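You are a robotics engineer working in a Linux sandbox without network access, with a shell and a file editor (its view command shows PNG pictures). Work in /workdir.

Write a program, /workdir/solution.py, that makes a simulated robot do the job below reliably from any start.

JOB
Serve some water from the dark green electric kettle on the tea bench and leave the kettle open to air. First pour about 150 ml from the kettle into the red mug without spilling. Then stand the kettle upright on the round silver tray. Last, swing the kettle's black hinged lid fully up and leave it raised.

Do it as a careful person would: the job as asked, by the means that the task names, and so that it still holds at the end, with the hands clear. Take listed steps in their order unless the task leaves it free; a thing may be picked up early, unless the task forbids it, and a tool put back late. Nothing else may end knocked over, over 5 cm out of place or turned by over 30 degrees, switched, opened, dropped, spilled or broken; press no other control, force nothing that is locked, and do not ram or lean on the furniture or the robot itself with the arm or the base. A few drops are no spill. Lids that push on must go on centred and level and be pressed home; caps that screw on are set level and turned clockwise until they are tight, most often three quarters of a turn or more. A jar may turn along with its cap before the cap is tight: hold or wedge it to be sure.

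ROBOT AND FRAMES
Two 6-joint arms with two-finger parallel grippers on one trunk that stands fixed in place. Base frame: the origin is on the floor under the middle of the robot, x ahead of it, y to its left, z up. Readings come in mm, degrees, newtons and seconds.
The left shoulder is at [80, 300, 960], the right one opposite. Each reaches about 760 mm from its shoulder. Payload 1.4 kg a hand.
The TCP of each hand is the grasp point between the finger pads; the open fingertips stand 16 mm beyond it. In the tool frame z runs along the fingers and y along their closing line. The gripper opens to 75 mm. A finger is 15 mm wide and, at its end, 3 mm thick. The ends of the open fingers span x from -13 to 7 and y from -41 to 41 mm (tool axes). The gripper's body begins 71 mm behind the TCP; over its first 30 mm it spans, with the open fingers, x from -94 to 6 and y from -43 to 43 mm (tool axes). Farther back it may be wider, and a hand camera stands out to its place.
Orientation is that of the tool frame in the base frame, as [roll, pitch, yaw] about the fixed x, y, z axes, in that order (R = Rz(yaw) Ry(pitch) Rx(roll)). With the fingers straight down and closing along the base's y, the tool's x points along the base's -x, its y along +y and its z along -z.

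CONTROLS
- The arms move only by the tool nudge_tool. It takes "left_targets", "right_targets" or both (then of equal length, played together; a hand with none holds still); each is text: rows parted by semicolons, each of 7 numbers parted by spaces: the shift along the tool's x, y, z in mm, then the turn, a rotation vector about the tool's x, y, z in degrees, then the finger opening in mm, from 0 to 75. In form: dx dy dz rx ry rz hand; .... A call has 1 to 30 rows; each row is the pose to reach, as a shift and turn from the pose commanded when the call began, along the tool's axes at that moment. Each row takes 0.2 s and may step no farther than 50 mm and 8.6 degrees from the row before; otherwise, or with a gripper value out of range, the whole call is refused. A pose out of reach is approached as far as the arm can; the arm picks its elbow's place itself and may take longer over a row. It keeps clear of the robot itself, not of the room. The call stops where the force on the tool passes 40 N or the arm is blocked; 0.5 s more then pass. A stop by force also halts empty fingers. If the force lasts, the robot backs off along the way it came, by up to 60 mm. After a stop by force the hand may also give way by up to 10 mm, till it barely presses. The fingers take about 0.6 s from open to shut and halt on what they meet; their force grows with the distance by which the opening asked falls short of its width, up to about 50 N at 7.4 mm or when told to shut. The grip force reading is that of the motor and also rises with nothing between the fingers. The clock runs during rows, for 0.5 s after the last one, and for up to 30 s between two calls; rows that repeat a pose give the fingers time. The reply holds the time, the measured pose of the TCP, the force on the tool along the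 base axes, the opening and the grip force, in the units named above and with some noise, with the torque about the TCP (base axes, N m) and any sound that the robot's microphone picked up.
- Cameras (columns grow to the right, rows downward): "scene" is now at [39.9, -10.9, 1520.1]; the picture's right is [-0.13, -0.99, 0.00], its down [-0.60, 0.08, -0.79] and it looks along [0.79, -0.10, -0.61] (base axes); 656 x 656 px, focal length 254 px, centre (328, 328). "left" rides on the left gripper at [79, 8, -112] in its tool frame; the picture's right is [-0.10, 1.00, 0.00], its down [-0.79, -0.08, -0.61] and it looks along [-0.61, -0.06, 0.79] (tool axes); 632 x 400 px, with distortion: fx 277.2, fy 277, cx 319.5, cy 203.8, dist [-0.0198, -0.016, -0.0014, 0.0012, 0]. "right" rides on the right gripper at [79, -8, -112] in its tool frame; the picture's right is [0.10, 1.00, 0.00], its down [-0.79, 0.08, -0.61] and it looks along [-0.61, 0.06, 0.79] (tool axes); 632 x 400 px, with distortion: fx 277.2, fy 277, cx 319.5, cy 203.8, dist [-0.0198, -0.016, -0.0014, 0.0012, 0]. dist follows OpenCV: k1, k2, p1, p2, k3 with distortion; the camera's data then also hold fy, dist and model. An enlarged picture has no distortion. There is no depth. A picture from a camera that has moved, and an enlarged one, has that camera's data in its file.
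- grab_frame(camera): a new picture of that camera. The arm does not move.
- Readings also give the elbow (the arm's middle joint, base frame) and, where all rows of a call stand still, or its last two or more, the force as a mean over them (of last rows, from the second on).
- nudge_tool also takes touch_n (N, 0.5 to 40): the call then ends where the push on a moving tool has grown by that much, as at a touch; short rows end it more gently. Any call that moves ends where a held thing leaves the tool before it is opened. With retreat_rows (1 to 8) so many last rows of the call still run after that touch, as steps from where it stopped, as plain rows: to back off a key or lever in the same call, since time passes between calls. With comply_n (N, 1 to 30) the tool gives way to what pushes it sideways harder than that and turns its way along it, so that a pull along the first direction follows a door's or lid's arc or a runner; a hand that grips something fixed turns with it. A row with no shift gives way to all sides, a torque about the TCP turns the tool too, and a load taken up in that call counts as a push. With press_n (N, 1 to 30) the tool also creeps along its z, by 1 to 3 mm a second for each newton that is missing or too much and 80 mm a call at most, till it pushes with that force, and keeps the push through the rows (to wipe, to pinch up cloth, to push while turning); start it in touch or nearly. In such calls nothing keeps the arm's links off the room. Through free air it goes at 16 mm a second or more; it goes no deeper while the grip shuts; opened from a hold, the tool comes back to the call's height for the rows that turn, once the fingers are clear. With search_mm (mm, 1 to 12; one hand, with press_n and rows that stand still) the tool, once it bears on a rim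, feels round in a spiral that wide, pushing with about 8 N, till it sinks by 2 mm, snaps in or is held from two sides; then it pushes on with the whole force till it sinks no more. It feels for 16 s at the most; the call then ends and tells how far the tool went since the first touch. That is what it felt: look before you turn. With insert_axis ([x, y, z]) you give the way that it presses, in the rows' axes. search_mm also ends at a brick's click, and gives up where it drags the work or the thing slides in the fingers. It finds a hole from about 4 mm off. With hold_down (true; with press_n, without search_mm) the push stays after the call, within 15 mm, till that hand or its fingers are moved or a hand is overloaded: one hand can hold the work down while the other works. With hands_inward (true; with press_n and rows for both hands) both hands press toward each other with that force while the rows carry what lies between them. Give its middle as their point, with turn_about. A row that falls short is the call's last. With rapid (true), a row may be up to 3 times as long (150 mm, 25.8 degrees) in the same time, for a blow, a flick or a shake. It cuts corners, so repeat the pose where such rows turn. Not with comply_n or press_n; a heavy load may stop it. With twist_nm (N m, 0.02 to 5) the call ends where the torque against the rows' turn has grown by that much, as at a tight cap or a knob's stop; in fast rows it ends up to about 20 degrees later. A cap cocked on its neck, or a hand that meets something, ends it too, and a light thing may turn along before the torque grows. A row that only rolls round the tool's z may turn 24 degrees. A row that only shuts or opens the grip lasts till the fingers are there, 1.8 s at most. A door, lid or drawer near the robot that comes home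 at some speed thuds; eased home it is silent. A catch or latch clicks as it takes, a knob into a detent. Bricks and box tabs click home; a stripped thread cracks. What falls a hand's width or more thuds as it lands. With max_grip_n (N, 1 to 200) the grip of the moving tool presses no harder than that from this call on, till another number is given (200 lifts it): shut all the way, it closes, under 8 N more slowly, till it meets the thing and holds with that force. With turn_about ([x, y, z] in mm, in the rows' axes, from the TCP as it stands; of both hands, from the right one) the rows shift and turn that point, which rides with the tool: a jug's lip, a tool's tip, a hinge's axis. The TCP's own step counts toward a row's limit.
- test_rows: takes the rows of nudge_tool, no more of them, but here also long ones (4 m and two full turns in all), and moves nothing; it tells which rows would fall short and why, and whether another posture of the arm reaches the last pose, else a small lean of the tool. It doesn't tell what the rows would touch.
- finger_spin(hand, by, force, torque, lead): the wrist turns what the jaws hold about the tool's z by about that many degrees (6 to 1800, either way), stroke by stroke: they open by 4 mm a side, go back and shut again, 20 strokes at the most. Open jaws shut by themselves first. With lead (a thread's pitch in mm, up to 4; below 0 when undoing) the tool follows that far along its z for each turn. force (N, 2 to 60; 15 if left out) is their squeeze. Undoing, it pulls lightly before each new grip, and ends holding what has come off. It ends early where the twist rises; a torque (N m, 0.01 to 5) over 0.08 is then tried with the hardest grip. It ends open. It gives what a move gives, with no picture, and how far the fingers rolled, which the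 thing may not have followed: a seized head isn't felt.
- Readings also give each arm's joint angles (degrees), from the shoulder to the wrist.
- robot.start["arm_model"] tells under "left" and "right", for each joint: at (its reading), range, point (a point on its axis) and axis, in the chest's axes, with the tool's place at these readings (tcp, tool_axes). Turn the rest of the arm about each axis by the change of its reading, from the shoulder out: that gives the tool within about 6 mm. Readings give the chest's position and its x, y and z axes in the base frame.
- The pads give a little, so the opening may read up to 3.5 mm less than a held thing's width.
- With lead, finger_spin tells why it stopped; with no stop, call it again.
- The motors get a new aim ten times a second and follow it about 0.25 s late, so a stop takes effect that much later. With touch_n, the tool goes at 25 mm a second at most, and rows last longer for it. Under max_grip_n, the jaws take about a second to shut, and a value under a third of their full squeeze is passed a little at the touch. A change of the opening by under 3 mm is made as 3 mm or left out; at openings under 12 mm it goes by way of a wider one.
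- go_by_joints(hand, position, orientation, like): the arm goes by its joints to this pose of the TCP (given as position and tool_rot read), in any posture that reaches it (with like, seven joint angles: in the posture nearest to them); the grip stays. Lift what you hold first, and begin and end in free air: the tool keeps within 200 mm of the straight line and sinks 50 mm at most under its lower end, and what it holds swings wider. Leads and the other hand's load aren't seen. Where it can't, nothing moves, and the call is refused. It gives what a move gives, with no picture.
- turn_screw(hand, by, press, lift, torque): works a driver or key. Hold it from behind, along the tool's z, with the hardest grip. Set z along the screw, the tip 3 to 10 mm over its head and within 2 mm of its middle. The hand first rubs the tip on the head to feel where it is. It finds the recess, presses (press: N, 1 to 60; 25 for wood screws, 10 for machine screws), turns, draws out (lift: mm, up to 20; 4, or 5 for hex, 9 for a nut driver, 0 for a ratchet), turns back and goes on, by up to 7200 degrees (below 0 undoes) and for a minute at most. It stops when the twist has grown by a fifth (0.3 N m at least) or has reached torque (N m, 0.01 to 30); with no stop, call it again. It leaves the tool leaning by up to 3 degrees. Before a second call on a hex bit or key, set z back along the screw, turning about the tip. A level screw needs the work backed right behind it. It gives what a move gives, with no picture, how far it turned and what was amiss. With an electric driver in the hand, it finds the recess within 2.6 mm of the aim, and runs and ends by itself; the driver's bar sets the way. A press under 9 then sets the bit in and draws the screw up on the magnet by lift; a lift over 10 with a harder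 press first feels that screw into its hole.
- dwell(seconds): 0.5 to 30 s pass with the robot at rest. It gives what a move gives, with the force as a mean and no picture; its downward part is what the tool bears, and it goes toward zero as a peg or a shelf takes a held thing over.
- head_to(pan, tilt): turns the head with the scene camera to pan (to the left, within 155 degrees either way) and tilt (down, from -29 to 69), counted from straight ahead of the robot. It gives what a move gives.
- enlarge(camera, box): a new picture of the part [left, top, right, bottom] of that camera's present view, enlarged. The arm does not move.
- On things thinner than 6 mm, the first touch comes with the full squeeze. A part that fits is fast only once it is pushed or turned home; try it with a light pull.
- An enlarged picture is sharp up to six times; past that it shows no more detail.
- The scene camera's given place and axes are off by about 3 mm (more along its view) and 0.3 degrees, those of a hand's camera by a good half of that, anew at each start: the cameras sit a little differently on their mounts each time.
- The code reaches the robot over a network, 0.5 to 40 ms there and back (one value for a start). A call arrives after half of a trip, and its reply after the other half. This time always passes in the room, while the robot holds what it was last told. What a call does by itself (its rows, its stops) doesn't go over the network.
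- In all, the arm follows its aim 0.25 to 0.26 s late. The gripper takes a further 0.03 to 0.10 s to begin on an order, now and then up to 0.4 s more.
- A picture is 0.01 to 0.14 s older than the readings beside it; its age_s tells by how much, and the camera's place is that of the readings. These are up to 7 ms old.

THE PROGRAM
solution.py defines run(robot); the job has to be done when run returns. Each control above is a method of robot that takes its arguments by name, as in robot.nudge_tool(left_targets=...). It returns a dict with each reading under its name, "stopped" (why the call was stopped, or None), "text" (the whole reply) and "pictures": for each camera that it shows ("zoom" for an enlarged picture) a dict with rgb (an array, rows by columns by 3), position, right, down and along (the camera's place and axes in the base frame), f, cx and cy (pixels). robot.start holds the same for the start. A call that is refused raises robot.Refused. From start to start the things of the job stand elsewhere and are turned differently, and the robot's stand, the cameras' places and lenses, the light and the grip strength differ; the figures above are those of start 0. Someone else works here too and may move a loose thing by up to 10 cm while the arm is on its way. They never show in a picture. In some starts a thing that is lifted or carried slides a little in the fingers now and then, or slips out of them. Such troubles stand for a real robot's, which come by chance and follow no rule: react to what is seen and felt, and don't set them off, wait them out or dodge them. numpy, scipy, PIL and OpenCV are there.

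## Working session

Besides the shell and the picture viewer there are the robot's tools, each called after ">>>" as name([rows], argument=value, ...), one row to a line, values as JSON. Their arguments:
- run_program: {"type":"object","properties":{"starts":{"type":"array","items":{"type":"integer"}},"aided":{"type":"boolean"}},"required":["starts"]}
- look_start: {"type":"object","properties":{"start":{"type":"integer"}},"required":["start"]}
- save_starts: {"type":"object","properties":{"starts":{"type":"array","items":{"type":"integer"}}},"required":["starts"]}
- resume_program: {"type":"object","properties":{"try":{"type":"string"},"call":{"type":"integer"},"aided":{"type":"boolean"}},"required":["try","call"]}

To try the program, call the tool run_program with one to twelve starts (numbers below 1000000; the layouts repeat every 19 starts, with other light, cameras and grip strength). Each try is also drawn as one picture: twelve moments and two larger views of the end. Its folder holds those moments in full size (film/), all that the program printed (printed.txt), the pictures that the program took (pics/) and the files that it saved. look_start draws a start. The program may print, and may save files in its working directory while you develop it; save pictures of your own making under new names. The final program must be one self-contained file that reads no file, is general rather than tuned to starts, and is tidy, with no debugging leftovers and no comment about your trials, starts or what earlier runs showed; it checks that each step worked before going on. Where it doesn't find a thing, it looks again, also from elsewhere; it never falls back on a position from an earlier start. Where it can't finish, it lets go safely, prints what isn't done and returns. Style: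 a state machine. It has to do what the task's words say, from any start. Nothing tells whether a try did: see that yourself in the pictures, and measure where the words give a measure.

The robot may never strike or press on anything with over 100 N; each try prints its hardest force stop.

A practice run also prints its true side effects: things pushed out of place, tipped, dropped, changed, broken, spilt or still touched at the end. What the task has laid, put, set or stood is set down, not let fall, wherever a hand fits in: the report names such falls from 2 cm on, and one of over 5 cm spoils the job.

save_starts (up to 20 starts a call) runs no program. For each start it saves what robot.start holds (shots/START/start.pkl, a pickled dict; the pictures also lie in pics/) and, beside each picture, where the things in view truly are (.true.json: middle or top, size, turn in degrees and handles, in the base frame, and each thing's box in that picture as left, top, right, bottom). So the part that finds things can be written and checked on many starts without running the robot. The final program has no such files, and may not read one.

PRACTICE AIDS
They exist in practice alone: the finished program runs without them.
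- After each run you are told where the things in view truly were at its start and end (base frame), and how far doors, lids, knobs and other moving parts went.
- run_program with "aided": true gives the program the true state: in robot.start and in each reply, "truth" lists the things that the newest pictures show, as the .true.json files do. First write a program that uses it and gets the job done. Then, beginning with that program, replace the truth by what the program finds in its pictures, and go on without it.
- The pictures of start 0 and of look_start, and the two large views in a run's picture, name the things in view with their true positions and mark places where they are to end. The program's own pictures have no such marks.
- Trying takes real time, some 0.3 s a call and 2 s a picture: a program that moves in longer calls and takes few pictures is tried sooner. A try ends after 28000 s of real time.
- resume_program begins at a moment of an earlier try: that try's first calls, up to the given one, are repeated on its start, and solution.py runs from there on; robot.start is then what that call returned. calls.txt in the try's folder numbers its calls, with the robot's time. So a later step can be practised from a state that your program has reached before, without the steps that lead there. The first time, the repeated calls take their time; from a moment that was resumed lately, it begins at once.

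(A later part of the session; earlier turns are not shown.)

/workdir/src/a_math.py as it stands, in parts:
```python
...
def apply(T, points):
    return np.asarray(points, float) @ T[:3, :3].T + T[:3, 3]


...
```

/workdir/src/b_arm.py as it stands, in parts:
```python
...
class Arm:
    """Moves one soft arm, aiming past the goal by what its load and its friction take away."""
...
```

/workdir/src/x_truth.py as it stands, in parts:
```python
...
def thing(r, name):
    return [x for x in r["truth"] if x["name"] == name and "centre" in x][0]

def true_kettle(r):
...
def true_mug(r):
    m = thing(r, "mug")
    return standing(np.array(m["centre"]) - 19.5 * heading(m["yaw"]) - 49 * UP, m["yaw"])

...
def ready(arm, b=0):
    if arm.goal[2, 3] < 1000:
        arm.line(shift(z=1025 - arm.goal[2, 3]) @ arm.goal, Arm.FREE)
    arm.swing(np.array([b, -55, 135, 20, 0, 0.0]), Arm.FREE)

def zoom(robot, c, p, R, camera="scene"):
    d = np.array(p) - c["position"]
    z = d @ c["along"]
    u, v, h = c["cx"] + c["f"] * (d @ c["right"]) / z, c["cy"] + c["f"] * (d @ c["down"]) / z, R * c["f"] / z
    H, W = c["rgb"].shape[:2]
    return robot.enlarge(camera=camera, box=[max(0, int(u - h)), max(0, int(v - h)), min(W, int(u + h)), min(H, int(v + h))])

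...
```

>>> resume_program(try="runs/023_start1", call=173, aided=true)

```text
start 1: the program ran to its end; ended at 251 s after 28 calls; force stops 0; side effects: none; picture: runs/024_start1/film.png
truly, at the start (base frame, mm): kettle middle [550.0, 149.0, 1018.0], turned -90.0 degrees; mug middle [531.0, -308.0, 969.0], turned 104.0 degrees; serving tray top [550.0, -60.0, 922.0], turned 0.0 degrees; kettle lid middle [551.0, 177.0, 1119.0], turned to -0.0 degrees (shut 0.0, open 82.0); kettle switch middle [453.0, 125.0, 942.0], turned to -0.0 degrees (shut 0.0, open 14.0); saucer middle [670.0, 280.0, 928.0], turned -115.0 degrees; spoons drawer middle [528.0, 121.0, 764.0], slid to 0.0 (shut 0.0, open 336.0); tokens drawer middle [528.0, -330.0, 764.0], slid to 0.0 (shut 0.0, open 336.0); tea glass middle [660.0, -380.0, 966.0], turned 150.0 degrees; serving tray middle [550.0, -60.0, 930.0], turned 0.0 degrees
truly, at the end (base frame, mm): kettle middle [548.0, -15.0, 1030.0], turned -104.0 degrees; mug middle [533.0, -307.0, 969.0], turned 101.0 degrees; serving tray top [550.0, -60.0, 922.0], turned 0.0 degrees; kettle lid middle [540.0, -83.0, 1174.0], turned to 82.0 degrees (shut 0.0, open 82.0); kettle switch middle [450.0, 7.0, 955.0], turned to 0.0 degrees (shut 0.0, open 14.0); serving tray middle [550.0, -60.0, 930.0], turned 0.0 degrees; tea glass middle [660.0, -380.0, 966.0], turned 150.0 degrees; coffee pot middle [749.0, -139.0, 972.0], turned -80.0 degrees; tokens drawer middle [528.0, -330.0, 764.0], slid to 0.0 (shut 0.0, open 336.0); coffee pot middle [748.0, -265.0, 978.0], turned -85.0 degrees
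truly, parts that move: kettle lid turns from 0 (shut) to 82 (open) degrees: -0 at the start, -0 to 82 on the way, 82 at the end; kettle switch turns from 0 (shut) to 14 (open) degrees: -0 at the start, -0 to -0 on the way, 0 at the end; spoons drawer slides from 0 (shut) to 336 (open) mm: 0 at the start, 0 to 0 on the way, 0 at the end; tokens drawer slides from 0 (shut) to 336 (open) mm: 0 at the start, 0 to 0 on the way, 0 at the end; tea plunger slides from 0 (shut) to 12 (open) mm: -0 at the start, -0 to -0 on the way, -0 at the end; sugar plunger slides from 0 (shut) to 12 (open) mm: -0 at the start, -0 to -0 on the way, -0 at the end; coffee plunger slides from 0 (shut) to 12 (open) mm: -0 at the start, -0 to -0 on the way, -0 at the end
dz 15 t=210.7 pos [ 562.8  -40.5 1143.6] err [  2.4  -0.7 -12.6] dq [ 0.   1.  -0.1  0.8  0.1  0.1] lag 6 w 54.7
[3.2, -3.8, 2.9]
dz 5 t=212.4 pos [ 563.4  -40.4 1133.5] err [  3.   -0.6 -12.7] dq [ 0.1  1.3 -0.6  1.1  0.1  0.1] lag 7 w 54.7
[3.9, -4.2, 2.1]
dz 0 t=213.3 pos [ 563.2  -40.5 1127.2] err [  2.8  -0.7 -14. ] dq [ 0.   1.3 -0.2  0.8  0.1  0.1] lag 7 w 54.7
[3.6, -4.2, 2.0]
dz -5 t=214.2 pos [ 564.1  -41.4 1126.5] err [ 3.7 -1.6 -9.7] dq [ 0.   1.3 -0.6  0.3  0.1  0.1] lag 7 w 54.7
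[3.8, -3.8, 2.6]
dz -10 t=215.2 pos [ 564.2  -41.5 1126.1] err [ 3.8 -1.7 -5.1] dq [ 0.   1.1 -0.8  0.1  0.1  0.1] lag 9 w 54.7
[4.3, -3.0, 3.0]
dz -15 t=216.1 pos [ 564.3  -41.4 1125.2] err [ 3.9 -1.6 -1. ] dq [ 0.   1.  -0.9 -0.4  0.1  0.1] lag 12 w 54.7
[1.7, -1.6, 1.7]
knob t=217.6 pos [ 565.2  -42.9 1129. ] err [ 4.8 -3.1  2.8] dq [ 0.3  0.8 -0.5 -1.7 -0.6 -1.2] lag 16 w 22.4
0 lid 0.1 K [-3.   1.   2.3] lean 2.1 err [ 4.3 -1.6 -6.8] [-7.2, 5.4, -7.0] [-0.51, -0.47, 0.11] 22.4 None knob [-17.5  -8.3 -12.7]
5 lid 0.1 K [-4.6  5.3  6.2] lean 5.0 err [ 1.  -6.4 -9.1] [-4.4, 2.1, -3.9] [-0.67, -0.21, 0.04] 22.4 None knob [-17.7  -8.3 -12.6]
10 lid 0.1 K [-5.1 11.4 10.8] lean 9.0 err [ -2.7 -12.3 -11. ] [-3.9, 3.1, -4.8] [-0.77, -0.04, 0.0] 22.4 None knob [-17.9  -8.5 -12.7]
20 lid 0.1 K [ 3.  40.7 24.2] lean 19.6 err [ -3.9 -14.3 -16.2] [-6.1, 5.3, -7.6] [-0.76, 0.04, -0.05] 22.4 None knob [-18.8  -7.  -13. ]
30 lid 0.1 K [12.4 74.  37.1] lean 31.1 err [ -3.1 -12.8 -29.2] [-7.5, 6.0, -8.8] [-0.64, 0.06, -0.11] 22.4 None knob [-18.7  -5.3 -13.5]
40 lid 7.4 K [ 14.2 106.3  44.8] lean 38.5 err [  3.3  -4.8 -38.3] [-2.5, 2.8, -4.1] [0.0, 0.22, -0.04] 22.4 None knob [-17.4  -1.9 -13.9]
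50 lid 27.5 K [ 10.6 112.1  35.9] lean 30.0 err [  6.8  11.9 -24. ] [-4.2, 6.4, -5.1] [0.08, -0.07, -0.03] 22.1 None knob [-14.5   3.4 -13.2]
60 lid 38.0 K [  9.7 112.3  35.8] lean 29.9 err [  7.5  10.4 -24.8] [-0.6, 3.3, -1.0] [0.12, 0.11, 0.0] 22.1 None knob [-12.3   4.9 -13.2]
70 lid 48.9 K [  8.7 112.3  34.9] lean 29.1 err [  8.2  10.8 -25.7] [-5.0, 8.4, -5.6] [0.16, 0.03, 0.02] 22.1 None knob [-11.5   5.5 -13.8]
80 lid 65.1 K [ 6.6 94.  26.5] lean 21.9 err [  9.1  11.1 -18.7] [-1.7, 5.8, -2.6] [0.14, -0.02, -0.01] 22.1 None knob [ -9.6   5.8 -14.4]
90 lid 76.5 K [ 4.7 92.6 26.1] lean 21.3 err [ 10.2  10.  -19.7] [-6.5, 11.5, -6.0] [0.11, 0.1, 0.0] 22.1 None knob [ -8.1   6.  -14.5]
82.0
```

```bash
cd /workdir && cat > dev/e12.py <<'E'
def run(robot):
    L, R = Arm(robot, "left"), Arm(robot, "right")
    ready(L, 40); ready(R, -30)
    robot.head_to(pan=0, tilt=45)
    r = robot.grab_frame(camera="scene"); cam = r["pictures"]["scene"]
    K, M, t = true_kettle(r), true_mug(r), np.array(thing(r, "serving tray")["centre"])
    pics = dict(scene=cam)
    for name, p, size in (("kettle", apply(K, [0, 0, 110]), 175), ("mug", apply(M, [0, 0, 55]), 90), ("tray", t, 150)):
        pics[name] = zoom(robot, cam, p, size)["pictures"]["zoom"]
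    pickle.dump(dict(pics=pics, K=K, M=M, tray=t, truth=r["truth"]), open("data.pkl", "wb"))
E
cat src/a_math.py src/b_arm.py src/x_truth.py dev/e12.py > solution.py
```

```text
(no output)
```

>>> run_program(starts=[19,21,22,23,24,26,28,31,32,33], aided=true)

```text
start 19: the program ran to its end; ended at 12 s after 9 calls; force stops 0; side effects: none; picture: runs/025_start19/film.png
truly, at the start (base frame, mm): kettle middle [564.0, 151.0, 1018.0], turned -174.0 degrees; mug middle [613.0, -351.0, 969.0], turned 30.0 degrees; serving tray top [531.0, -153.0, 922.0], turned 94.0 degrees; kettle lid middle [592.0, 153.0, 1119.0], turned to -0.0 degrees (shut 0.0, open 82.0); kettle switch middle [531.0, 245.0, 942.0], turned to -0.0 degrees (shut 0.0, open 14.0); serving tray middle [531.0, -153.0, 930.0], turned 94.0 degrees; tokens drawer middle [628.0, -430.0, 764.0], slid to 0.0 (shut 0.0, open 336.0); spoons drawer middle [628.0, 21.0, 764.0], slid to 0.0 (shut 0.0, open 336.0)
truly, at the end (base frame, mm): kettle middle [564.0, 151.0, 1018.0], turned -174.0 degrees; mug middle [613.0, -351.0, 969.0], turned 30.0 degrees; serving tray top [531.0, -153.0, 922.0], turned 94.0 degrees; kettle lid middle [592.0, 153.0, 1119.0], turned to -0.0 degrees (shut 0.0, open 82.0); kettle switch middle [531.0, 245.0, 942.0], turned to -0.0 degrees (shut 0.0, open 14.0); serving tray middle [531.0, -153.0, 930.0], turned 94.0 degrees
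truly, parts that move: kettle lid turns from 0 (shut) to 82 (open) degrees: -0 at the start, -0 to -0 on the way, -0 at the end; kettle switch turns from 0 (shut) to 14 (open) degrees: -0 at the start, -0 to -0 on the way, -0 at the end; tokens drawer slides from 0 (shut) to 336 (open) mm: 0 at the start, 0 to 0 on the way, 0 at the end; spoons drawer slides from 0 (shut) to 336 (open) mm: 0 at the start, 0 to 0 on the way, 0 at the end

start 21: the program crashed; ended at 12 s after 6 calls; force stops 0; side effects: none; picture: runs/025_start21/film.png
truly, at the start (base frame, mm): kettle middle [568.0, 227.0, 1018.0], turned -88.0 degrees; mug middle [620.0, -337.0, 969.0], turned -106.0 degrees; serving tray top [572.0, -102.0, 922.0], turned 88.0 degrees; kettle lid middle [568.0, 255.0, 1119.0], turned to -0.0 degrees (shut 0.0, open 82.0); kettle switch middle [472.0, 200.0, 942.0], turned to -0.0 degrees (shut 0.0, open 14.0); serving tray middle [572.0, -102.0, 930.0], turned 88.0 degrees; tokens drawer middle [628.0, -330.0, 764.0], slid to 0.0 (shut 0.0, open 336.0); spoons drawer middle [628.0, 121.0, 764.0], slid to 0.0 (shut 0.0, open 336.0)
truly, at the end (base frame, mm): kettle middle [568.0, 227.0, 1018.0], turned -88.0 degrees; mug middle [620.0, -337.0, 969.0], turned -106.0 degrees; serving tray top [572.0, -102.0, 922.0], turned 88.0 degrees; kettle lid middle [568.0, 255.0, 1119.0], turned to -0.0 degrees (shut 0.0, open 82.0); kettle switch middle [472.0, 200.0, 942.0], turned to -0.0 degrees (shut 0.0, open 14.0)
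truly, parts that move: kettle lid turns from 0 (shut) to 82 (open) degrees: -0 at the start, -0 to -0 on the way, -0 at the end; kettle switch turns from 0 (shut) to 14 (open) degrees: -0 at the start, -0 to -0 on the way, -0 at the end; tokens drawer slides from 0 (shut) to 336 (open) mm: 0 at the start, 0 to 0 on the way, 0 at the end; spoons drawer slides from 0 (shut) to 336 (open) mm: 0 at the start, 0 to 0 on the way, 0 at the end
Traceback (most recent call last):
  File "solution.py", line 316, in run
    K, M, t = true_kettle(r), true_mug(r), np.array(thing(r, "serving tray")["centre"])
                                                    ~~~~~^^^^^^^^^^^^^^^^^^^
  File "solution.py", line 260, in thing
    return [x for x in r["truth"] if x["name"] == name and "centre" in x][0]
           ~~~~~~~~~~~~~~~~~~~~~~~~~~~~~~~~~~~~~~~~~~~~~~~~~~~~~~~~~~~~~~^^^
IndexError: list index out of range

start 22: the program crashed; ended at 12 s after 6 calls; force stops 0; side effects: none; picture: runs/025_start22/film.png
truly, at the start (base frame, mm): kettle middle [595.0, 215.0, 1018.0], turned -179.0 degrees; mug middle [638.0, -206.0, 969.0], turned -165.0 degrees; serving tray top [611.0, -8.0, 922.0], turned 88.0 degrees; kettle lid middle [623.0, 214.0, 1119.0], turned to -0.0 degrees (shut 0.0, open 82.0); kettle switch middle [569.0, 311.0, 942.0], turned to -0.0 degrees (shut 0.0, open 14.0); tokens drawer middle [628.0, -230.0, 764.0], slid to 0.0 (shut 0.0, open 336.0); spoons drawer middle [628.0, 221.0, 764.0], slid to 0.0 (shut 0.0, open 336.0); serving tray middle [611.0, -8.0, 930.0], turned 88.0 degrees
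truly, at the end (base frame, mm): kettle middle [595.0, 215.0, 1018.0], turned -179.0 degrees; mug middle [638.0, -206.0, 969.0], turned -165.0 degrees; serving tray top [611.0, -8.0, 922.0], turned 88.0 degrees; kettle lid middle [623.0, 214.0, 1119.0], turned to -0.0 degrees (shut 0.0, open 82.0); kettle switch middle [569.0, 311.0, 942.0], turned to -0.0 degrees (shut 0.0, open 14.0)
truly, parts that move: kettle lid turns from 0 (shut) to 82 (open) degrees: -0 at the start, -0 to -0 on the way, -0 at the end; kettle switch turns from 0 (shut) to 14 (open) degrees: -0 at the start, -0 to -0 on the way, -0 at the end; tokens drawer slides from 0 (shut) to 336 (open) mm: 0 at the start, 0 to 0 on the way, 0 at the end; spoons drawer slides from 0 (shut) to 336 (open) mm: 0 at the start, 0 to 0 on the way, 0 at the end
Traceback (most recent call last):
  File "solution.py", line 316, in run
    K, M, t = true_kettle(r), true_mug(r), np.array(thing(r, "serving tray")["centre"])
                                                    ~~~~~^^^^^^^^^^^^^^^^^^^
  File "solution.py", line 260, in thing
    return [x for x in r["truth"] if x["name"] == name and "centre" in x][0]
           ~~~~~~~~~~~~~~~~~~~~~~~~~~~~~~~~~~~~~~~~~~~~~~~~~~~~~~~~~~~~~~^^^
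IndexError: list index out of range

start 23: the program crashed; ended at 8 s after 4 calls; force stops 0; side effects: none; picture: runs/025_start23/film.png
truly, at the start (base frame, mm): kettle middle [502.0, 183.0, 1018.0], turned 91.0 degrees; mug middle [565.0, -303.0, 969.0], turned -91.0 degrees; serving tray top [550.0, -60.0, 922.0], turned 0.0 degrees; kettle lid middle [501.0, 155.0, 1119.0], turned to -0.0 degrees (shut 0.0, open 82.0); kettle switch middle [598.0, 209.0, 942.0], turned to -0.0 degrees (shut 0.0, open 14.0); saucer middle [670.0, 280.0, 928.0], turned -115.0 degrees; spoons drawer middle [528.0, 121.0, 764.0], slid to 0.0 (shut 0.0, open 336.0); tokens drawer middle [528.0, -330.0, 764.0], slid to 0.0 (shut 0.0, open 336.0); tea glass middle [660.0, -380.0, 966.0], turned 150.0 degrees; serving tray middle [550.0, -60.0, 930.0], turned 0.0 degrees
truly, at the end (base frame, mm): kettle middle [502.0, 183.0, 1018.0], turned 91.0 degrees; mug middle [565.0, -303.0, 969.0], turned -91.0 degrees; serving tray top [550.0, -60.0, 922.0], turned 0.0 degrees; kettle lid middle [501.0, 155.0, 1119.0], turned to -0.0 degrees (shut 0.0, open 82.0); tea glass middle [660.0, -380.0, 966.0], turned 150.0 degrees; kettle switch middle [598.0, 209.0, 942.0], turned to -0.0 degrees (shut 0.0, open 14.0)
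truly, parts that move: kettle lid turns from 0 (shut) to 82 (open) degrees: -0 at the start, -0 to -0 on the way, -0 at the end; kettle switch turns from 0 (shut) to 14 (open) degrees: -0 at the start, -0 to -0 on the way, -0 at the end; spoons drawer slides from 0 (shut) to 336 (open) mm: 0 at the start, 0 to 0 on the way, 0 at the end; tokens drawer slides from 0 (shut) to 336 (open) mm: 0 at the start, 0 to 0 on the way, 0 at the end
Traceback (most recent call last):
  File "solution.py", line 316, in run
    K, M, t = true_kettle(r), true_mug(r), np.array(thing(r, "serving tray")["centre"])
                                                    ~~~~~^^^^^^^^^^^^^^^^^^^
  File "solution.py", line 260, in thing
    return [x for x in r["truth"] if x["name"] == name and "centre" in x][0]
           ~~~~~~~~~~~~~~~~~~~~~~~~~~~~~~~~~~~~~~~~~~~~~~~~~~~~~~~~~~~~~~^^^
IndexError: list index out of range

start 24: the program ran to its end; ended at 8 s after 7 calls; force stops 0; side effects: none; picture: runs/025_start24/film.png
truly, at the start (base frame, mm): kettle middle [457.0, 227.0, 1018.0], turned -163.0 degrees; mug middle [526.0, -318.0, 969.0], turned 71.0 degrees; serving tray top [494.0, -93.0, 922.0], turned 14.0 degrees; kettle lid middle [484.0, 234.0, 1119.0], turned to -0.0 degrees (shut 0.0, open 82.0); kettle switch middle [406.0, 312.0, 942.0], turned to -0.0 degrees (shut 0.0, open 14.0); saucer middle [670.0, 230.0, 928.0], turned -115.0 degrees; tokens drawer middle [528.0, -380.0, 764.0], slid to 0.0 (shut 0.0, open 336.0); spoons drawer middle [528.0, 71.0, 764.0], slid to 0.0 (shut 0.0, open 336.0); tea glass middle [660.0, -430.0, 966.0], turned 150.0 degrees; serving tray middle [494.0, -93.0, 930.0], turned 14.0 degrees
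truly, at the end (base frame, mm): kettle middle [457.0, 227.0, 1018.0], turned -163.0 degrees; mug middle [526.0, -318.0, 969.0], turned 71.0 degrees; serving tray top [494.0, -93.0, 922.0], turned 14.0 degrees; kettle lid middle [484.0, 234.0, 1119.0], turned to -0.0 degrees (shut 0.0, open 82.0); kettle switch middle [406.0, 312.0, 942.0], turned to -0.0 degrees (shut 0.0, open 14.0); tea glass middle [660.0, -430.0, 966.0], turned 150.0 degrees; tokens drawer middle [528.0, -380.0, 764.0], slid to 0.0 (shut 0.0, open 336.0); serving tray middle [494.0, -93.0, 930.0], turned 14.0 degrees
truly, parts that move: kettle lid turns from 0 (shut) to 82 (open) degrees: -0 at the start, -0 to -0 on the way, -0 at the end; kettle switch turns from 0 (shut) to 14 (open) degrees: -0 at the start, -0 to -0 on the way, -0 at the end; tokens drawer slides from 0 (shut) to 336 (open) mm: 0 at the start, 0 to 0 on the way, 0 at the end; spoons drawer slides from 0 (shut) to 336 (open) mm: 0 at the start, 0 to 0 on the way, 0 at the end

start 26: the program crashed; ended at 0 s after 0 calls; force stops 0; side effects: none; picture: runs/025_start26/film.png
truly, at the start (base frame, mm): kettle middle [525.0, 274.0, 1018.0], turned -178.0 degrees; mug middle [599.0, -282.0, 969.0], turned 17.0 degrees; serving tray top [650.0, -60.0, 922.0], turned 0.0 degrees; kettle lid middle [553.0, 274.0, 1119.0], turned to -0.0 degrees (shut 0.0, open 82.0); kettle switch middle [497.0, 370.0, 942.0], turned to -0.0 degrees (shut 0.0, open 14.0); tokens drawer middle [628.0, -330.0, 764.0], slid to 0.0 (shut 0.0, open 336.0); spoons drawer middle [628.0, 121.0, 764.0], slid to 0.0 (shut 0.0, open 336.0); saucer middle [770.0, 280.0, 928.0], turned -115.0 degrees; serving tray middle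 [650.0, -60.0, 930.0], turned 0.0 degrees
truly, at the end (base frame, mm): kettle middle [525.0, 274.0, 1018.0], turned -178.0 degrees; mug middle [599.0, -282.0, 969.0], turned 17.0 degrees; serving tray top [650.0, -60.0, 922.0], turned 0.0 degrees; kettle lid middle [553.0, 274.0, 1119.0], turned to -0.0 degrees (shut 0.0, open 82.0); kettle switch middle [497.0, 370.0, 942.0], turned to -0.0 degrees (shut 0.0, open 14.0); tokens drawer middle [628.0, -330.0, 764.0], slid to 0.0 (shut 0.0, open 336.0); spoons drawer middle [628.0, 121.0, 764.0], slid to 0.0 (shut 0.0, open 336.0); saucer middle [770.0, 280.0, 928.0], turned -115.0 degrees; serving tray middle [650.0, -60.0, 930.0], turned 0.0 degrees
truly, parts that move: kettle lid turns from 0 (shut) to 82 (open) degrees: -0 at the start, -0 to -0 on the way, -0 at the end; kettle switch turns from 0 (shut) to 14 (open) degrees: -0 at the start, -0 to -0 on the way, -0 at the end; tokens drawer slides from 0 (shut) to 336 (open) mm: 0 at the start, 0 to 0 on the way, 0 at the end; spoons drawer slides from 0 (shut) to 336 (open) mm: 0 at the start, 0 to 0 on the way, 0 at the end
Traceback (most recent call last):
  File "solution.py", line 313, in run
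    ready(L, 40); ready(R, -30)
    ~~~~~^^^^^^^
  File "solution.py", line 298, in ready
    arm.line(shift(z=1025 - arm.goal[2, 3]) @ arm.goal, Arm.FREE)
    ~~~~~~~~^^^^^^^^^^^^^^^^^^^^^^^^^^^^^^^^^^^^^^^^^^^^^^^^^^^^^
  File "solution.py", line 226, in line
    self.follow(between(self.goal, T), pace, grip)
    ~~~~~~~~~~~^^^^^^^^^^^^^^^^^^^^^^^^^^^^^^^^^^^
  File "solution.py", line 222, in follow
    self.send([self.aim(T) for T in poses], pace, grip)
               ~~~~~~~~^^^
  File "solution.py", line 187, in aim
    raise Trouble("a pose is out of the %s arm's reach" % self.side)
<run_path>.Trouble: a pose is out of the left arm's reach

start 28: the program crashed; ended at 8 s after 4 calls; force stops 0; side effects: none; picture: runs/025_start28/film.png
truly, at the start (base frame, mm): kettle middle [443.0, 250.0, 1018.0], turned 92.0 degrees; mug middle [485.0, -245.0, 969.0], turned 179.0 degrees; serving tray top [438.0, -21.0, 922.0], turned 100.0 degrees; kettle lid middle [443.0, 222.0, 1119.0], turned to -0.0 degrees (shut 0.0, open 82.0); kettle switch middle [539.0, 277.0, 942.0], turned to -0.0 degrees (shut 0.0, open 14.0); saucer middle [670.0, 280.0, 928.0], turned -115.0 degrees; tokens drawer middle [528.0, -330.0, 764.0], slid to 0.0 (shut 0.0, open 336.0); serving tray middle [438.0, -21.0, 930.0], turned 100.0 degrees; spoons drawer middle [528.0, 121.0, 764.0], slid to 0.0 (shut 0.0, open 336.0); tea glass middle [660.0, -380.0, 966.0], turned 150.0 degrees
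truly, at the end (base frame, mm): kettle middle [443.0, 250.0, 1018.0], turned 92.0 degrees; mug middle [485.0, -245.0, 969.0], turned 179.0 degrees; serving tray top [438.0, -21.0, 922.0], turned 100.0 degrees; kettle lid middle [443.0, 222.0, 1119.0], turned to -0.0 degrees (shut 0.0, open 82.0); kettle switch middle [539.0, 277.0, 942.0], turned to -0.0 degrees (shut 0.0, open 14.0); tea glass middle [660.0, -380.0, 966.0], turned 150.0 degrees
truly, parts that move: kettle lid turns from 0 (shut) to 82 (open) degrees: -0 at the start, -0 to -0 on the way, -0 at the end; kettle switch turns from 0 (shut) to 14 (open) degrees: -0 at the start, -0 to -0 on the way, -0 at the end; tokens drawer slides from 0 (shut) to 336 (open) mm: 0 at the start, 0 to 0 on the way, 0 at the end; spoons drawer slides from 0 (shut) to 336 (open) mm: 0 at the start, 0 to 0 on the way, 0 at the end
Traceback (most recent call last):
  File "solution.py", line 316, in run
    K, M, t = true_kettle(r), true_mug(r), np.array(thing(r, "serving tray")["centre"])
                                                    ~~~~~^^^^^^^^^^^^^^^^^^^
  File "solution.py", line 260, in thing
    return [x for x in r["truth"] if x["name"] == name and "centre" in x][0]
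           ~~~~~~~~~~~~~~~~~~~~~~~~~~~~~~~~~~~~~~~~~~~~~~~~~~~~~~~~~~~~~~^^^
IndexError: list index out of range

start 31: the program crashed; ended at 12 s after 6 calls; force stops 0; side effects: none; picture: runs/025_start31/film.png
truly, at the start (base frame, mm): kettle middle [568.0, 186.0, 1018.0], turned 176.0 degrees; mug middle [605.0, -427.0, 969.0], turned -124.0 degrees; serving tray top [610.0, -148.0, 922.0], turned 178.0 degrees; kettle lid middle [596.0, 184.0, 1119.0], turned to -0.0 degrees (shut 0.0, open 82.0); kettle switch middle [550.0, 284.0, 942.0], turned to -0.0 degrees (shut 0.0, open 14.0); serving tray middle [610.0, -148.0, 930.0], turned 178.0 degrees; tokens drawer middle [628.0, -430.0, 764.0], slid to 0.0 (shut 0.0, open 336.0); spoons drawer middle [628.0, 21.0, 764.0], slid to 0.0 (shut 0.0, open 336.0)
truly, at the end (base frame, mm): kettle middle [568.0, 186.0, 1018.0], turned 176.0 degrees; mug middle [605.0, -427.0, 969.0], turned -124.0 degrees; serving tray top [610.0, -148.0, 922.0], turned 178.0 degrees; kettle lid middle [596.0, 184.0, 1119.0], turned to -0.0 degrees (shut 0.0, open 82.0); kettle switch middle [550.0, 284.0, 942.0], turned to -0.0 degrees (shut 0.0, open 14.0)
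truly, parts that move: kettle lid turns from 0 (shut) to 82 (open) degrees: -0 at the start, -0 to -0 on the way, -0 at the end; kettle switch turns from 0 (shut) to 14 (open) degrees: -0 at the start, -0 to -0 on the way, -0 at the end; tokens drawer slides from 0 (shut) to 336 (open) mm: 0 at the start, 0 to 0 on the way, 0 at the end; spoons drawer slides from 0 (shut) to 336 (open) mm: 0 at the start, 0 to 0 on the way, 0 at the end
Traceback (most recent call last):
  File "solution.py", line 316, in run
    K, M, t = true_kettle(r), true_mug(r), np.array(thing(r, "serving tray")["centre"])
                                                    ~~~~~^^^^^^^^^^^^^^^^^^^
  File "solution.py", line 260, in thing
    return [x for x in r["truth"] if x["name"] == name and "centre" in x][0]
           ~~~~~~~~~~~~~~~~~~~~~~~~~~~~~~~~~~~~~~~~~~~~~~~~~~~~~~~~~~~~~~^^^
IndexError: list index out of range

start 32: the program ran to its end; ended at 8 s after 7 calls; force stops 0; side effects: none; picture: runs/025_start32/film.png
truly, at the start (base frame, mm): kettle middle [550.0, 149.0, 1018.0], turned -90.0 degrees; mug middle [499.0, -343.0, 969.0], turned -150.0 degrees; serving tray top [426.0, -117.0, 922.0], turned -1.0 degrees; kettle lid middle [551.0, 177.0, 1119.0], turned to -0.0 degrees (shut 0.0, open 82.0); kettle switch middle [453.0, 125.0, 942.0], turned to -0.0 degrees (shut 0.0, open 14.0); saucer middle [670.0, 280.0, 928.0], turned -115.0 degrees; spoons drawer middle [528.0, 121.0, 764.0], slid to 0.0 (shut 0.0, open 336.0); serving tray middle [426.0, -117.0, 930.0], turned -1.0 degrees; tokens drawer middle [528.0, -330.0, 764.0], slid to 0.0 (shut 0.0, open 336.0); tea glass middle [660.0, -380.0, 966.0], turned 150.0 degrees
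truly, at the end (base frame, mm): kettle middle [550.0, 149.0, 1018.0], turned -90.0 degrees; mug middle [499.0, -343.0, 969.0], turned -150.0 degrees; serving tray top [426.0, -117.0, 922.0], turned -1.0 degrees; kettle lid middle [551.0, 177.0, 1119.0], turned to -0.0 degrees (shut 0.0, open 82.0); serving tray middle [426.0, -117.0, 930.0], turned -1.0 degrees; tea glass middle [660.0, -380.0, 966.0], turned 150.0 degrees; kettle switch middle [453.0, 125.0, 942.0], turned to -0.0 degrees (shut 0.0, open 14.0); tokens drawer middle [528.0, -330.0, 764.0], slid to 0.0 (shut 0.0, open 336.0)
truly, parts that move: kettle lid turns from 0 (shut) to 82 (open) degrees: -0 at the start, -0 to -0 on the way, -0 at the end; kettle switch turns from 0 (shut) to 14 (open) degrees: -0 at the start, -0 to -0 on the way, -0 at the end; spoons drawer slides from 0 (shut) to 336 (open) mm: 0 at the start, 0 to 0 on the way, 0 at the end; tokens drawer slides from 0 (shut) to 336 (open) mm: 0 at the start, 0 to 0 on the way, 0 at the end

start 33: the program ran to its end; ended at 9 s after 7 calls; force stops 0; side effects: none; picture: runs/025_start33/film.png
truly, at the start (base frame, mm): kettle middle [432.0, 187.0, 1018.0], turned -95.0 degrees; mug middle [411.0, -333.0, 969.0], turned -108.0 degrees; serving tray top [422.0, -88.0, 922.0], turned 5.0 degrees; kettle lid middle [435.0, 215.0, 1119.0], turned to -0.0 degrees (shut 0.0, open 82.0); kettle switch middle [334.0, 171.0, 942.0], turned to -0.0 degrees (shut 0.0, open 14.0); saucer middle [620.0, 280.0, 928.0], turned -115.0 degrees; tokens drawer middle [478.0, -330.0, 764.0], slid to 0.0 (shut 0.0, open 336.0); tea glass middle [610.0, -380.0, 966.0], turned 150.0 degrees; spoons drawer middle [478.0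, 121.0, 764.0], slid to 0.0 (shut 0.0, open 336.0); gas knob middle [637.0, 610.0, 962.0], turned to 0.0 degrees (shut 0.0, open 160.0); serving tray middle [422.0, -88.0, 930.0], turned 5.0 degrees; coffee pot middle [693.0, 388.0, 972.0], turned -65.0 degrees
truly, at the end (base frame, mm): kettle middle [432.0, 187.0, 1018.0], turned -95.0 degrees; mug middle [411.0, -333.0, 969.0], turned -108.0 degrees; serving tray top [422.0, -88.0, 922.0], turned 5.0 degrees; kettle lid middle [435.0, 215.0, 1119.0], turned to -0.0 degrees (shut 0.0, open 82.0); kettle switch middle [334.0, 171.0, 942.0], turned to -0.0 degrees (shut 0.0, open 14.0); tea glass middle [610.0, -380.0, 966.0], turned 150.0 degrees; serving tray middle [422.0, -88.0, 930.0], turned 5.0 degrees; tokens drawer middle [478.0, -330.0, 764.0], slid to 0.0 (shut 0.0, open 336.0)
truly, parts that move: kettle lid turns from 0 (shut) to 82 (open) degrees: -0 at the start, -0 to -0 on the way, -0 at the end; kettle switch turns from 0 (shut) to 14 (open) degrees: -0 at the start, -0 to -0 on the way, -0 at the end; tokens drawer slides from 0 (shut) to 336 (open) mm: 0 at the start, 0 to 0 on the way, 0 at the end; spoons drawer slides from 0 (shut) to 336 (open) mm: 0 at the start, 0 to 0 on the way, 0 at the end; gas knob turns from 0 (shut) to 160 (open) degrees: 0 at the start, 0 to 0 on the way, 0 at the end
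```

```bash
cd /workdir; ls; ls src dev; cat src/a_math.py
```

```text
dev
geo.py
mont.py
pics
runs
shots
solution.py
src
start0
dev:
ana.py
base.py
e1.py
e10.py
e11.py
e12.py
e2.py
e3.py
e4.py
e5.py
e6.py
e7.py
e8.py
e8lib.py
e9.py
e9b.py
embed.py
exp_lib.py
hold1.py
lay.py
plan1.py
plan2.py

src:
a_math.py
b_arm.py
x_truth.py
import math

import cv2
import numpy as np
from scipy.optimize import least_squares
from scipy.spatial.transform import Rotation

# ---------------------------------------------------------------- geometry (mm, degrees, newtons)

UP = np.array([0.0, 0.0, 1.0])


def rot(axis, degrees):
    x, y, z = np.asarray(axis, float) / np.linalg.norm(axis)
    cross = np.array([[0, -z, y], [z, 0, -x], [-y, x, 0]])
    angle = math.radians(degrees)
    return np.eye(3) + math.sin(angle) * cross + (1 - math.cos(angle)) * cross @ cross


def rotvec(R):
    return np.degrees(Rotation.from_matrix(R).as_rotvec())


def pose(R, p):
    T = np.eye(4)
    T[:3, :3], T[:3, 3] = R, p
    return T


def shift(x=0.0, y=0.0, z=0.0):
    return pose(np.eye(3), [x, y, z])


def inv(T):
    return pose(T[:3, :3].T, -T[:3, :3].T @ T[:3, 3])


def apply(T, points):
    return np.asarray(points, float) @ T[:3, :3].T + T[:3, 3]


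def heading(degrees):
    return np.array([math.cos(math.radians(degrees)), math.sin(math.radians(degrees)), 0.0])


def bearing(v):
    return math.degrees(math.atan2(v[1], v[0]))


def wrap(degrees):
    return (degrees + 180.0) % 360.0 - 180.0


def standing(p, yaw):
    return pose(rot(UP, yaw), p)


def lean(T):
    return math.degrees(math.acos(min(1.0, max(-1.0, T[2, 2]))))


def blend(A, B, s):
    turn = Rotation.from_matrix(A[:3, :3].T @ B[:3, :3]).as_rotvec()
    return pose(A[:3, :3] @ Rotation.from_rotvec(turn * s).as_matrix(), A[:3, 3] * (1 - s) + B[:3, 3] * s)


def gap(A, B):
    cosine = (np.trace(A[:3, :3].T @ B[:3, :3]) - 1) / 2
    return np.linalg.norm(A[:3, 3] - B[:3, 3]), math.degrees(math.acos(min(1.0, max(-1.0, cosine))))


def between(A, B, step=15.0, turn=4.0):
    """Poses from just after A up to B."""
    far, angle = gap(A, B)
    n = max(1, math.ceil(far / step), math.ceil(angle / turn))
    return [blend(A, B, (i + 1) / n) for i in range(n)]


def hand_axes(yaw, pitch=0.0, roll=0.0):
    """Tool axes with the fingers along the heading yaw and pitched down; unrolled, they close horizontally."""
    level = np.array([[0.0, 0, 1], [0, 1, 0], [-1, 0, 0]])
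    return rot(UP, yaw) @ rot([0, 1, 0], pitch) @ level @ rot(UP, roll)


class Linkage:
    """One arm's kinematics. Joints: bearing, shoulder, elbow, wrist pitch, wrist yaw, roll."""

    ROOT, UPPER, FORE, BEND, LINK, HAND, OFFSET = 20.0, 264.0, 252.3, 13.76, 74.0, 166.3, 44.0
    LOW = np.array([-148.0, -88, 2, -88, -88, -118])
    HIGH = np.array([148.0, 118, 175, 88, 88, 118])
    STIFFNESS = np.array([80.0, 80, 80, 10, 10, 10])      # N m per radian

    def __init__(self, side):
        self.sign = 1.0 if side == "left" else -1.0
        self.base = np.array([60.0, 300.0 * self.sign, 960.0])

    def from_reading(self, a):
        return np.array([-self.sign * a[0], a[1], a[3], a[4], self.sign * (a[5] - 90), -self.sign * a[6]])

    def chain(self, q):
        """A point on each joint's axis, each axis, and the tool's pose."""
        out, left = heading(q[0]), heading(q[0] + 90)

        def along(a):
            return out * math.sin(math.radians(a)) + UP * math.cos(math.radians(a))

        shoulder = self.base + self.ROOT * out
        elbow = shoulder + self.UPPER * along(q[1])
        fore = elbow + self.FORE * along(q[1] + q[2] - self.BEND)
        link, under = along(q[1] + q[2] + q[3]), along(q[1] + q[2] + q[3] + 90)
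        wrist = fore + self.LINK * link
        c, s = math.cos(math.radians(q[4])), math.sin(math.radians(q[4]))
        z, side = c * link + s * left, c * left - s * link
        c, s = math.cos(math.radians(q[5])), math.sin(math.radians(q[5]))
        x, y = c * under + s * side, c * side - s * under
        tool = pose(np.column_stack([x, y, z]), wrist + self.HAND * z + self.OFFSET * x)
        return np.array([self.base, shoulder, elbow, fore, wrist, wrist]), np.array([UP, left, left, left, -under, z]), tool

    def tool(self, q):
        return self.chain(q)[2]

    def solve(self, T):
        """The joints for a tool pose, or None where it is too far."""
        x, z = T[:3, 0], T[:3, 2]
        w = T[:3, 3] - self.HAND * z - self.OFFSET * x - self.base
        out, left = heading(bearing(w)), heading(bearing(w) + 90)
        sine = max(-1.0, min(1.0, z @ left))
        a = math.atan2(z @ out, z[2])
        if a < -math.pi / 2:
            a += 2 * math.pi
        link, under = out * math.sin(a) + UP * math.cos(a), out * math.cos(a) - UP * math.sin(a)
        side = math.sqrt(1 - sine * sine) * left - sine * link
        r, h = w @ out - self.ROOT - self.LINK * math.sin(a), w[2] - self.LINK * math.cos(a)
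        c = (r * r + h * h - self.UPPER ** 2 - self.FORE ** 2) / (2 * self.UPPER * self.FORE)
        if abs(c) > 1:
            return None
        e = math.acos(c)
        shoulder = math.degrees(math.atan2(r, h) - math.atan2(self.FORE * math.sin(e), self.UPPER + self.FORE * c))
        elbow = math.degrees(e) + self.BEND
        return np.array([bearing(w), shoulder, elbow, math.degrees(a) - shoulder - elbow,
                         math.degrees(math.asin(sine)), math.degrees(math.atan2(x @ side, x @ under))])

    def margin(self, q):
        """Degrees left to the nearest joint limit or to the stretched elbow."""
        if q is None:
            return -99.0
        return float(min((q - self.LOW).min(), (self.HIGH - q).min(), q[2] - self.BEND - 12))

    def offset(self, q, force, point):
        """How far beyond q the soft joints must be aimed for the tool to exert a force at a point of its own frame."""
        origins, axes, tool = self.chain(q)
        torque = (np.cross(apply(tool, point) - origins, force) * axes).sum(1) / 1000
        return np.degrees(torque / self.STIFFNESS)
```

```bash
cd /workdir; cat src/b_arm.py; cat src/x_truth.py
```

```text
# ---------------------------------------------------------------- arms

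class Trouble(Exception):
    """A step did not go as planned."""


class Arm:
    """Moves one soft arm, aiming past the goal by what its load and its friction take away."""

    FREE, GENTLE, LOADED, CREEP = (42.0, 7.5), (14.0, 4.0), (14.0, 3.0), (5.0, 1.5)     # mm and degrees a row

    def __init__(self, robot, side):
        self.robot, self.side, self.links = robot, side, Linkage(side)
        self.read(robot.start)
        self.command = self.pose.copy()
        self.goal = self.pose.copy()
        self.grip = 75.0
        self.trim = np.zeros(6)
        self.weight, self.centre = 0.0, np.zeros(3)

    def read(self, reply):
        key = self.side + "_"
        self.pose = pose(Rotation.from_euler("xyz", reply[key + "tool_rot"], degrees=True).as_matrix(), reply[key + "position"])
        self.joints = self.links.from_reading(reply[key + "joint angles"])
        self.width = reply[key + "grip_width"]
        self.reply = reply

    def aim(self, T, weight=None):
        """The command that brings the tool to T."""
        q = self.links.solve(T)
        if self.links.margin(q) < 0:
            raise Trouble("a pose is out of the %s arm's reach" % self.side)
        q = q + self.trim + self.links.offset(q, UP * (self.weight if weight is None else weight), self.centre)
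        return self.links.tool(np.clip(q, Linkage.LOW, Linkage.HIGH))

    def send(self, commands, pace, grip=None, **options):
        """Runs through the commands at the pace, easing in and out in each call."""
        if grip is not None:
            self.grip = grip
        commands = [self.command] + list(commands)
        steps = [max(far / pace[0], angle / pace[1]) for far, angle in map(gap, commands[:-1], commands[1:])]
        marks = np.concatenate([[0.0], np.cumsum(np.maximum(steps, 1e-6))])
        calls = math.ceil(marks[-1] / 27)
        for call in range(calls):
            length = marks[-1] / calls
            n = math.ceil(length) + (3 if length > 1.5 else 0)
            speed = np.minimum(np.minimum(np.arange(1, n + 1), np.arange(n, 0, -1)), 4.0)
            rows = []
            for at in length * (call + np.cumsum(speed) / speed.sum()):
                i = min(max(int(np.searchsorted(marks, at)), 1), len(marks) - 1)
                rows.append(blend(commands[i - 1], commands[i], min(1.0, (at - marks[i - 1]) / (marks[i] - marks[i - 1]))))
            self.nudge(rows, **options)

    def nudge(self, rows, **options):
        back = inv(self.command)
        text = "; ".join(" ".join("%.3f" % v for v in (*D[:3, 3], *rotvec(D[:3, :3]), self.grip))
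                         for D in (back @ T for T in rows))
        reply = self.robot.nudge_tool(**{self.side + "_targets": text}, **options)
        self.read(reply)
        self.command = rows[-1]
        if reply["stopped"]:
            self.command, self.goal = self.pose.copy(), self.pose.copy()
            self.trim[:] = 0
            raise Trouble(reply["stopped"])

    def follow(self, poses, pace, grip=None):
        self.send([self.aim(T) for T in poses], pace, grip)
        self.goal = poses[-1]

    def line(self, T, pace, grip=None):
        self.follow(between(self.goal, T), pace, grip)

    def swing(self, q, pace, grip=None):
        start = self.links.solve(self.goal)
        n = int(np.abs(q - start).max() / 3) + 1
        self.follow([self.links.tool(start + (q - start) * (i + 1) / n) for i in range(n)], pace, grip)

    def settle(self, within=2.0, tries=3):
        """Trims the aim till the readings agree with the goal."""
        for _ in range(tries):
            far, angle = gap(self.pose, self.goal)
            if far < within and angle < within / 2:
                return
            self.trim += 0.8 * np.clip(self.links.solve(self.goal) - self.joints, -4, 4)
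            self.follow([self.goal], self.GENTLE)

    def fingers(self, opening, **options):
        self.grip = opening
        self.nudge([self.command] * 4, **options)

    def bear(self, weight, T=None):
        """Takes up or gives off a load while the tool goes to T."""
        T = self.goal if T is None else T
        self.send([self.aim(blend(self.goal, T, s), self.weight + (weight - self.weight) * s)
                   for s in np.linspace(0.1, 1, 10)], self.GENTLE)
        self.weight, self.goal = weight, T


import pickle
np.set_printoptions(precision=1, suppress=True, linewidth=200)
MODEL = {"kettle c": (29, 0, 98), "kettle h": (122.6, 0, 113), "kettle lid c": (1, 0.5, 199), "kettle lid h": (-15, 0, 222),
         "kettle lid p": (59.3, 0, 199), "ax": (59.3, 100, 199), "kettle switch c": (53, -96.7, 22), "kettle switch h": (56, -101, 26), "kettle switch p": (34.2, -63, 22)}

def thing(r, name):
    return [x for x in r["truth"] if x["name"] == name and "centre" in x][0]

def true_kettle(r):
    p = {}
    for x in r["truth"]:
        if x["name"].startswith("kettle"):
            p[x["name"] + " c"] = x["centre"]
            p[x["name"] + " h"] = x["handles"][0]
            if "pivot" in x:
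                p[x["name"] + " p"] = x["pivot"]
            if x["name"] == "kettle lid":
                p["ax"] = np.array(x["pivot"]) + 100 * np.array(x["axis"])
                if abs(x["now"]) > 1:
                    del p["kettle lid c"], p["kettle lid h"]
    A = np.array([MODEL[k] for k in p], float)
    B = np.array([p[k] for k in p], float)
    R = Rotation.align_vectors(B - B.mean(0), A - A.mean(0))[0].as_matrix()
    return pose(R, B.mean(0) - R @ A.mean(0))

def true_mug(r):
    m = thing(r, "mug")
    return standing(np.array(m["centre"]) - 19.5 * heading(m["yaw"]) - 49 * UP, m["yaw"])

def show(arm, tag=""):
    r, s = arm.reply, arm.side
    out = "%s t=%.1f pos %s err %s dq %s lag %.0f w %.1f" % (tag, r["clock"], arm.pose[:3, 3], arm.pose[:3, 3] - arm.goal[:3, 3], arm.joints - arm.links.solve(arm.goal), gap(arm.pose, arm.command)[0], arm.width)
    if r.get("heard"):
        out += " heard " + str(r["heard"])
    print(out)

def inhand(arm, G, tag=""):
    K = true_kettle(arm.reply)
    D = inv(arm.pose) @ K @ G
    print("%s t=%.1f K %s lean %.1f | in hand %s rot %s w %.1f lag %.0f err %s" % (tag, arm.reply["clock"], K[:3, 3], lean(K), D[:3, 3], rotvec(D[:3, :3]), arm.width, gap(arm.pose, arm.command)[0], arm.pose[:3, 3] - arm.goal[:3, 3]))
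    return K

def ready(arm, b=0):
    if arm.goal[2, 3] < 1000:
        arm.line(shift(z=1025 - arm.goal[2, 3]) @ arm.goal, Arm.FREE)
    arm.swing(np.array([b, -55, 135, 20, 0, 0.0]), Arm.FREE)

def zoom(robot, c, p, R, camera="scene"):
    d = np.array(p) - c["position"]
    z = d @ c["along"]
    u, v, h = c["cx"] + c["f"] * (d @ c["right"]) / z, c["cy"] + c["f"] * (d @ c["down"]) / z, R * c["f"] / z
    H, W = c["rgb"].shape[:2]
    return robot.enlarge(camera=camera, box=[max(0, int(u - h)), max(0, int(v - h)), min(W, int(u + h)), min(H, int(v + h))])

def save(arms, **more):
    pickle.dump(({a.side: {k: v for k, v in vars(a).items() if k in ("command", "goal", "grip", "trim", "weight", "centre")} for a in arms}, more), open("state_%d.pkl" % round(max(a.reply["clock"] for a in arms)), "wb"))
```

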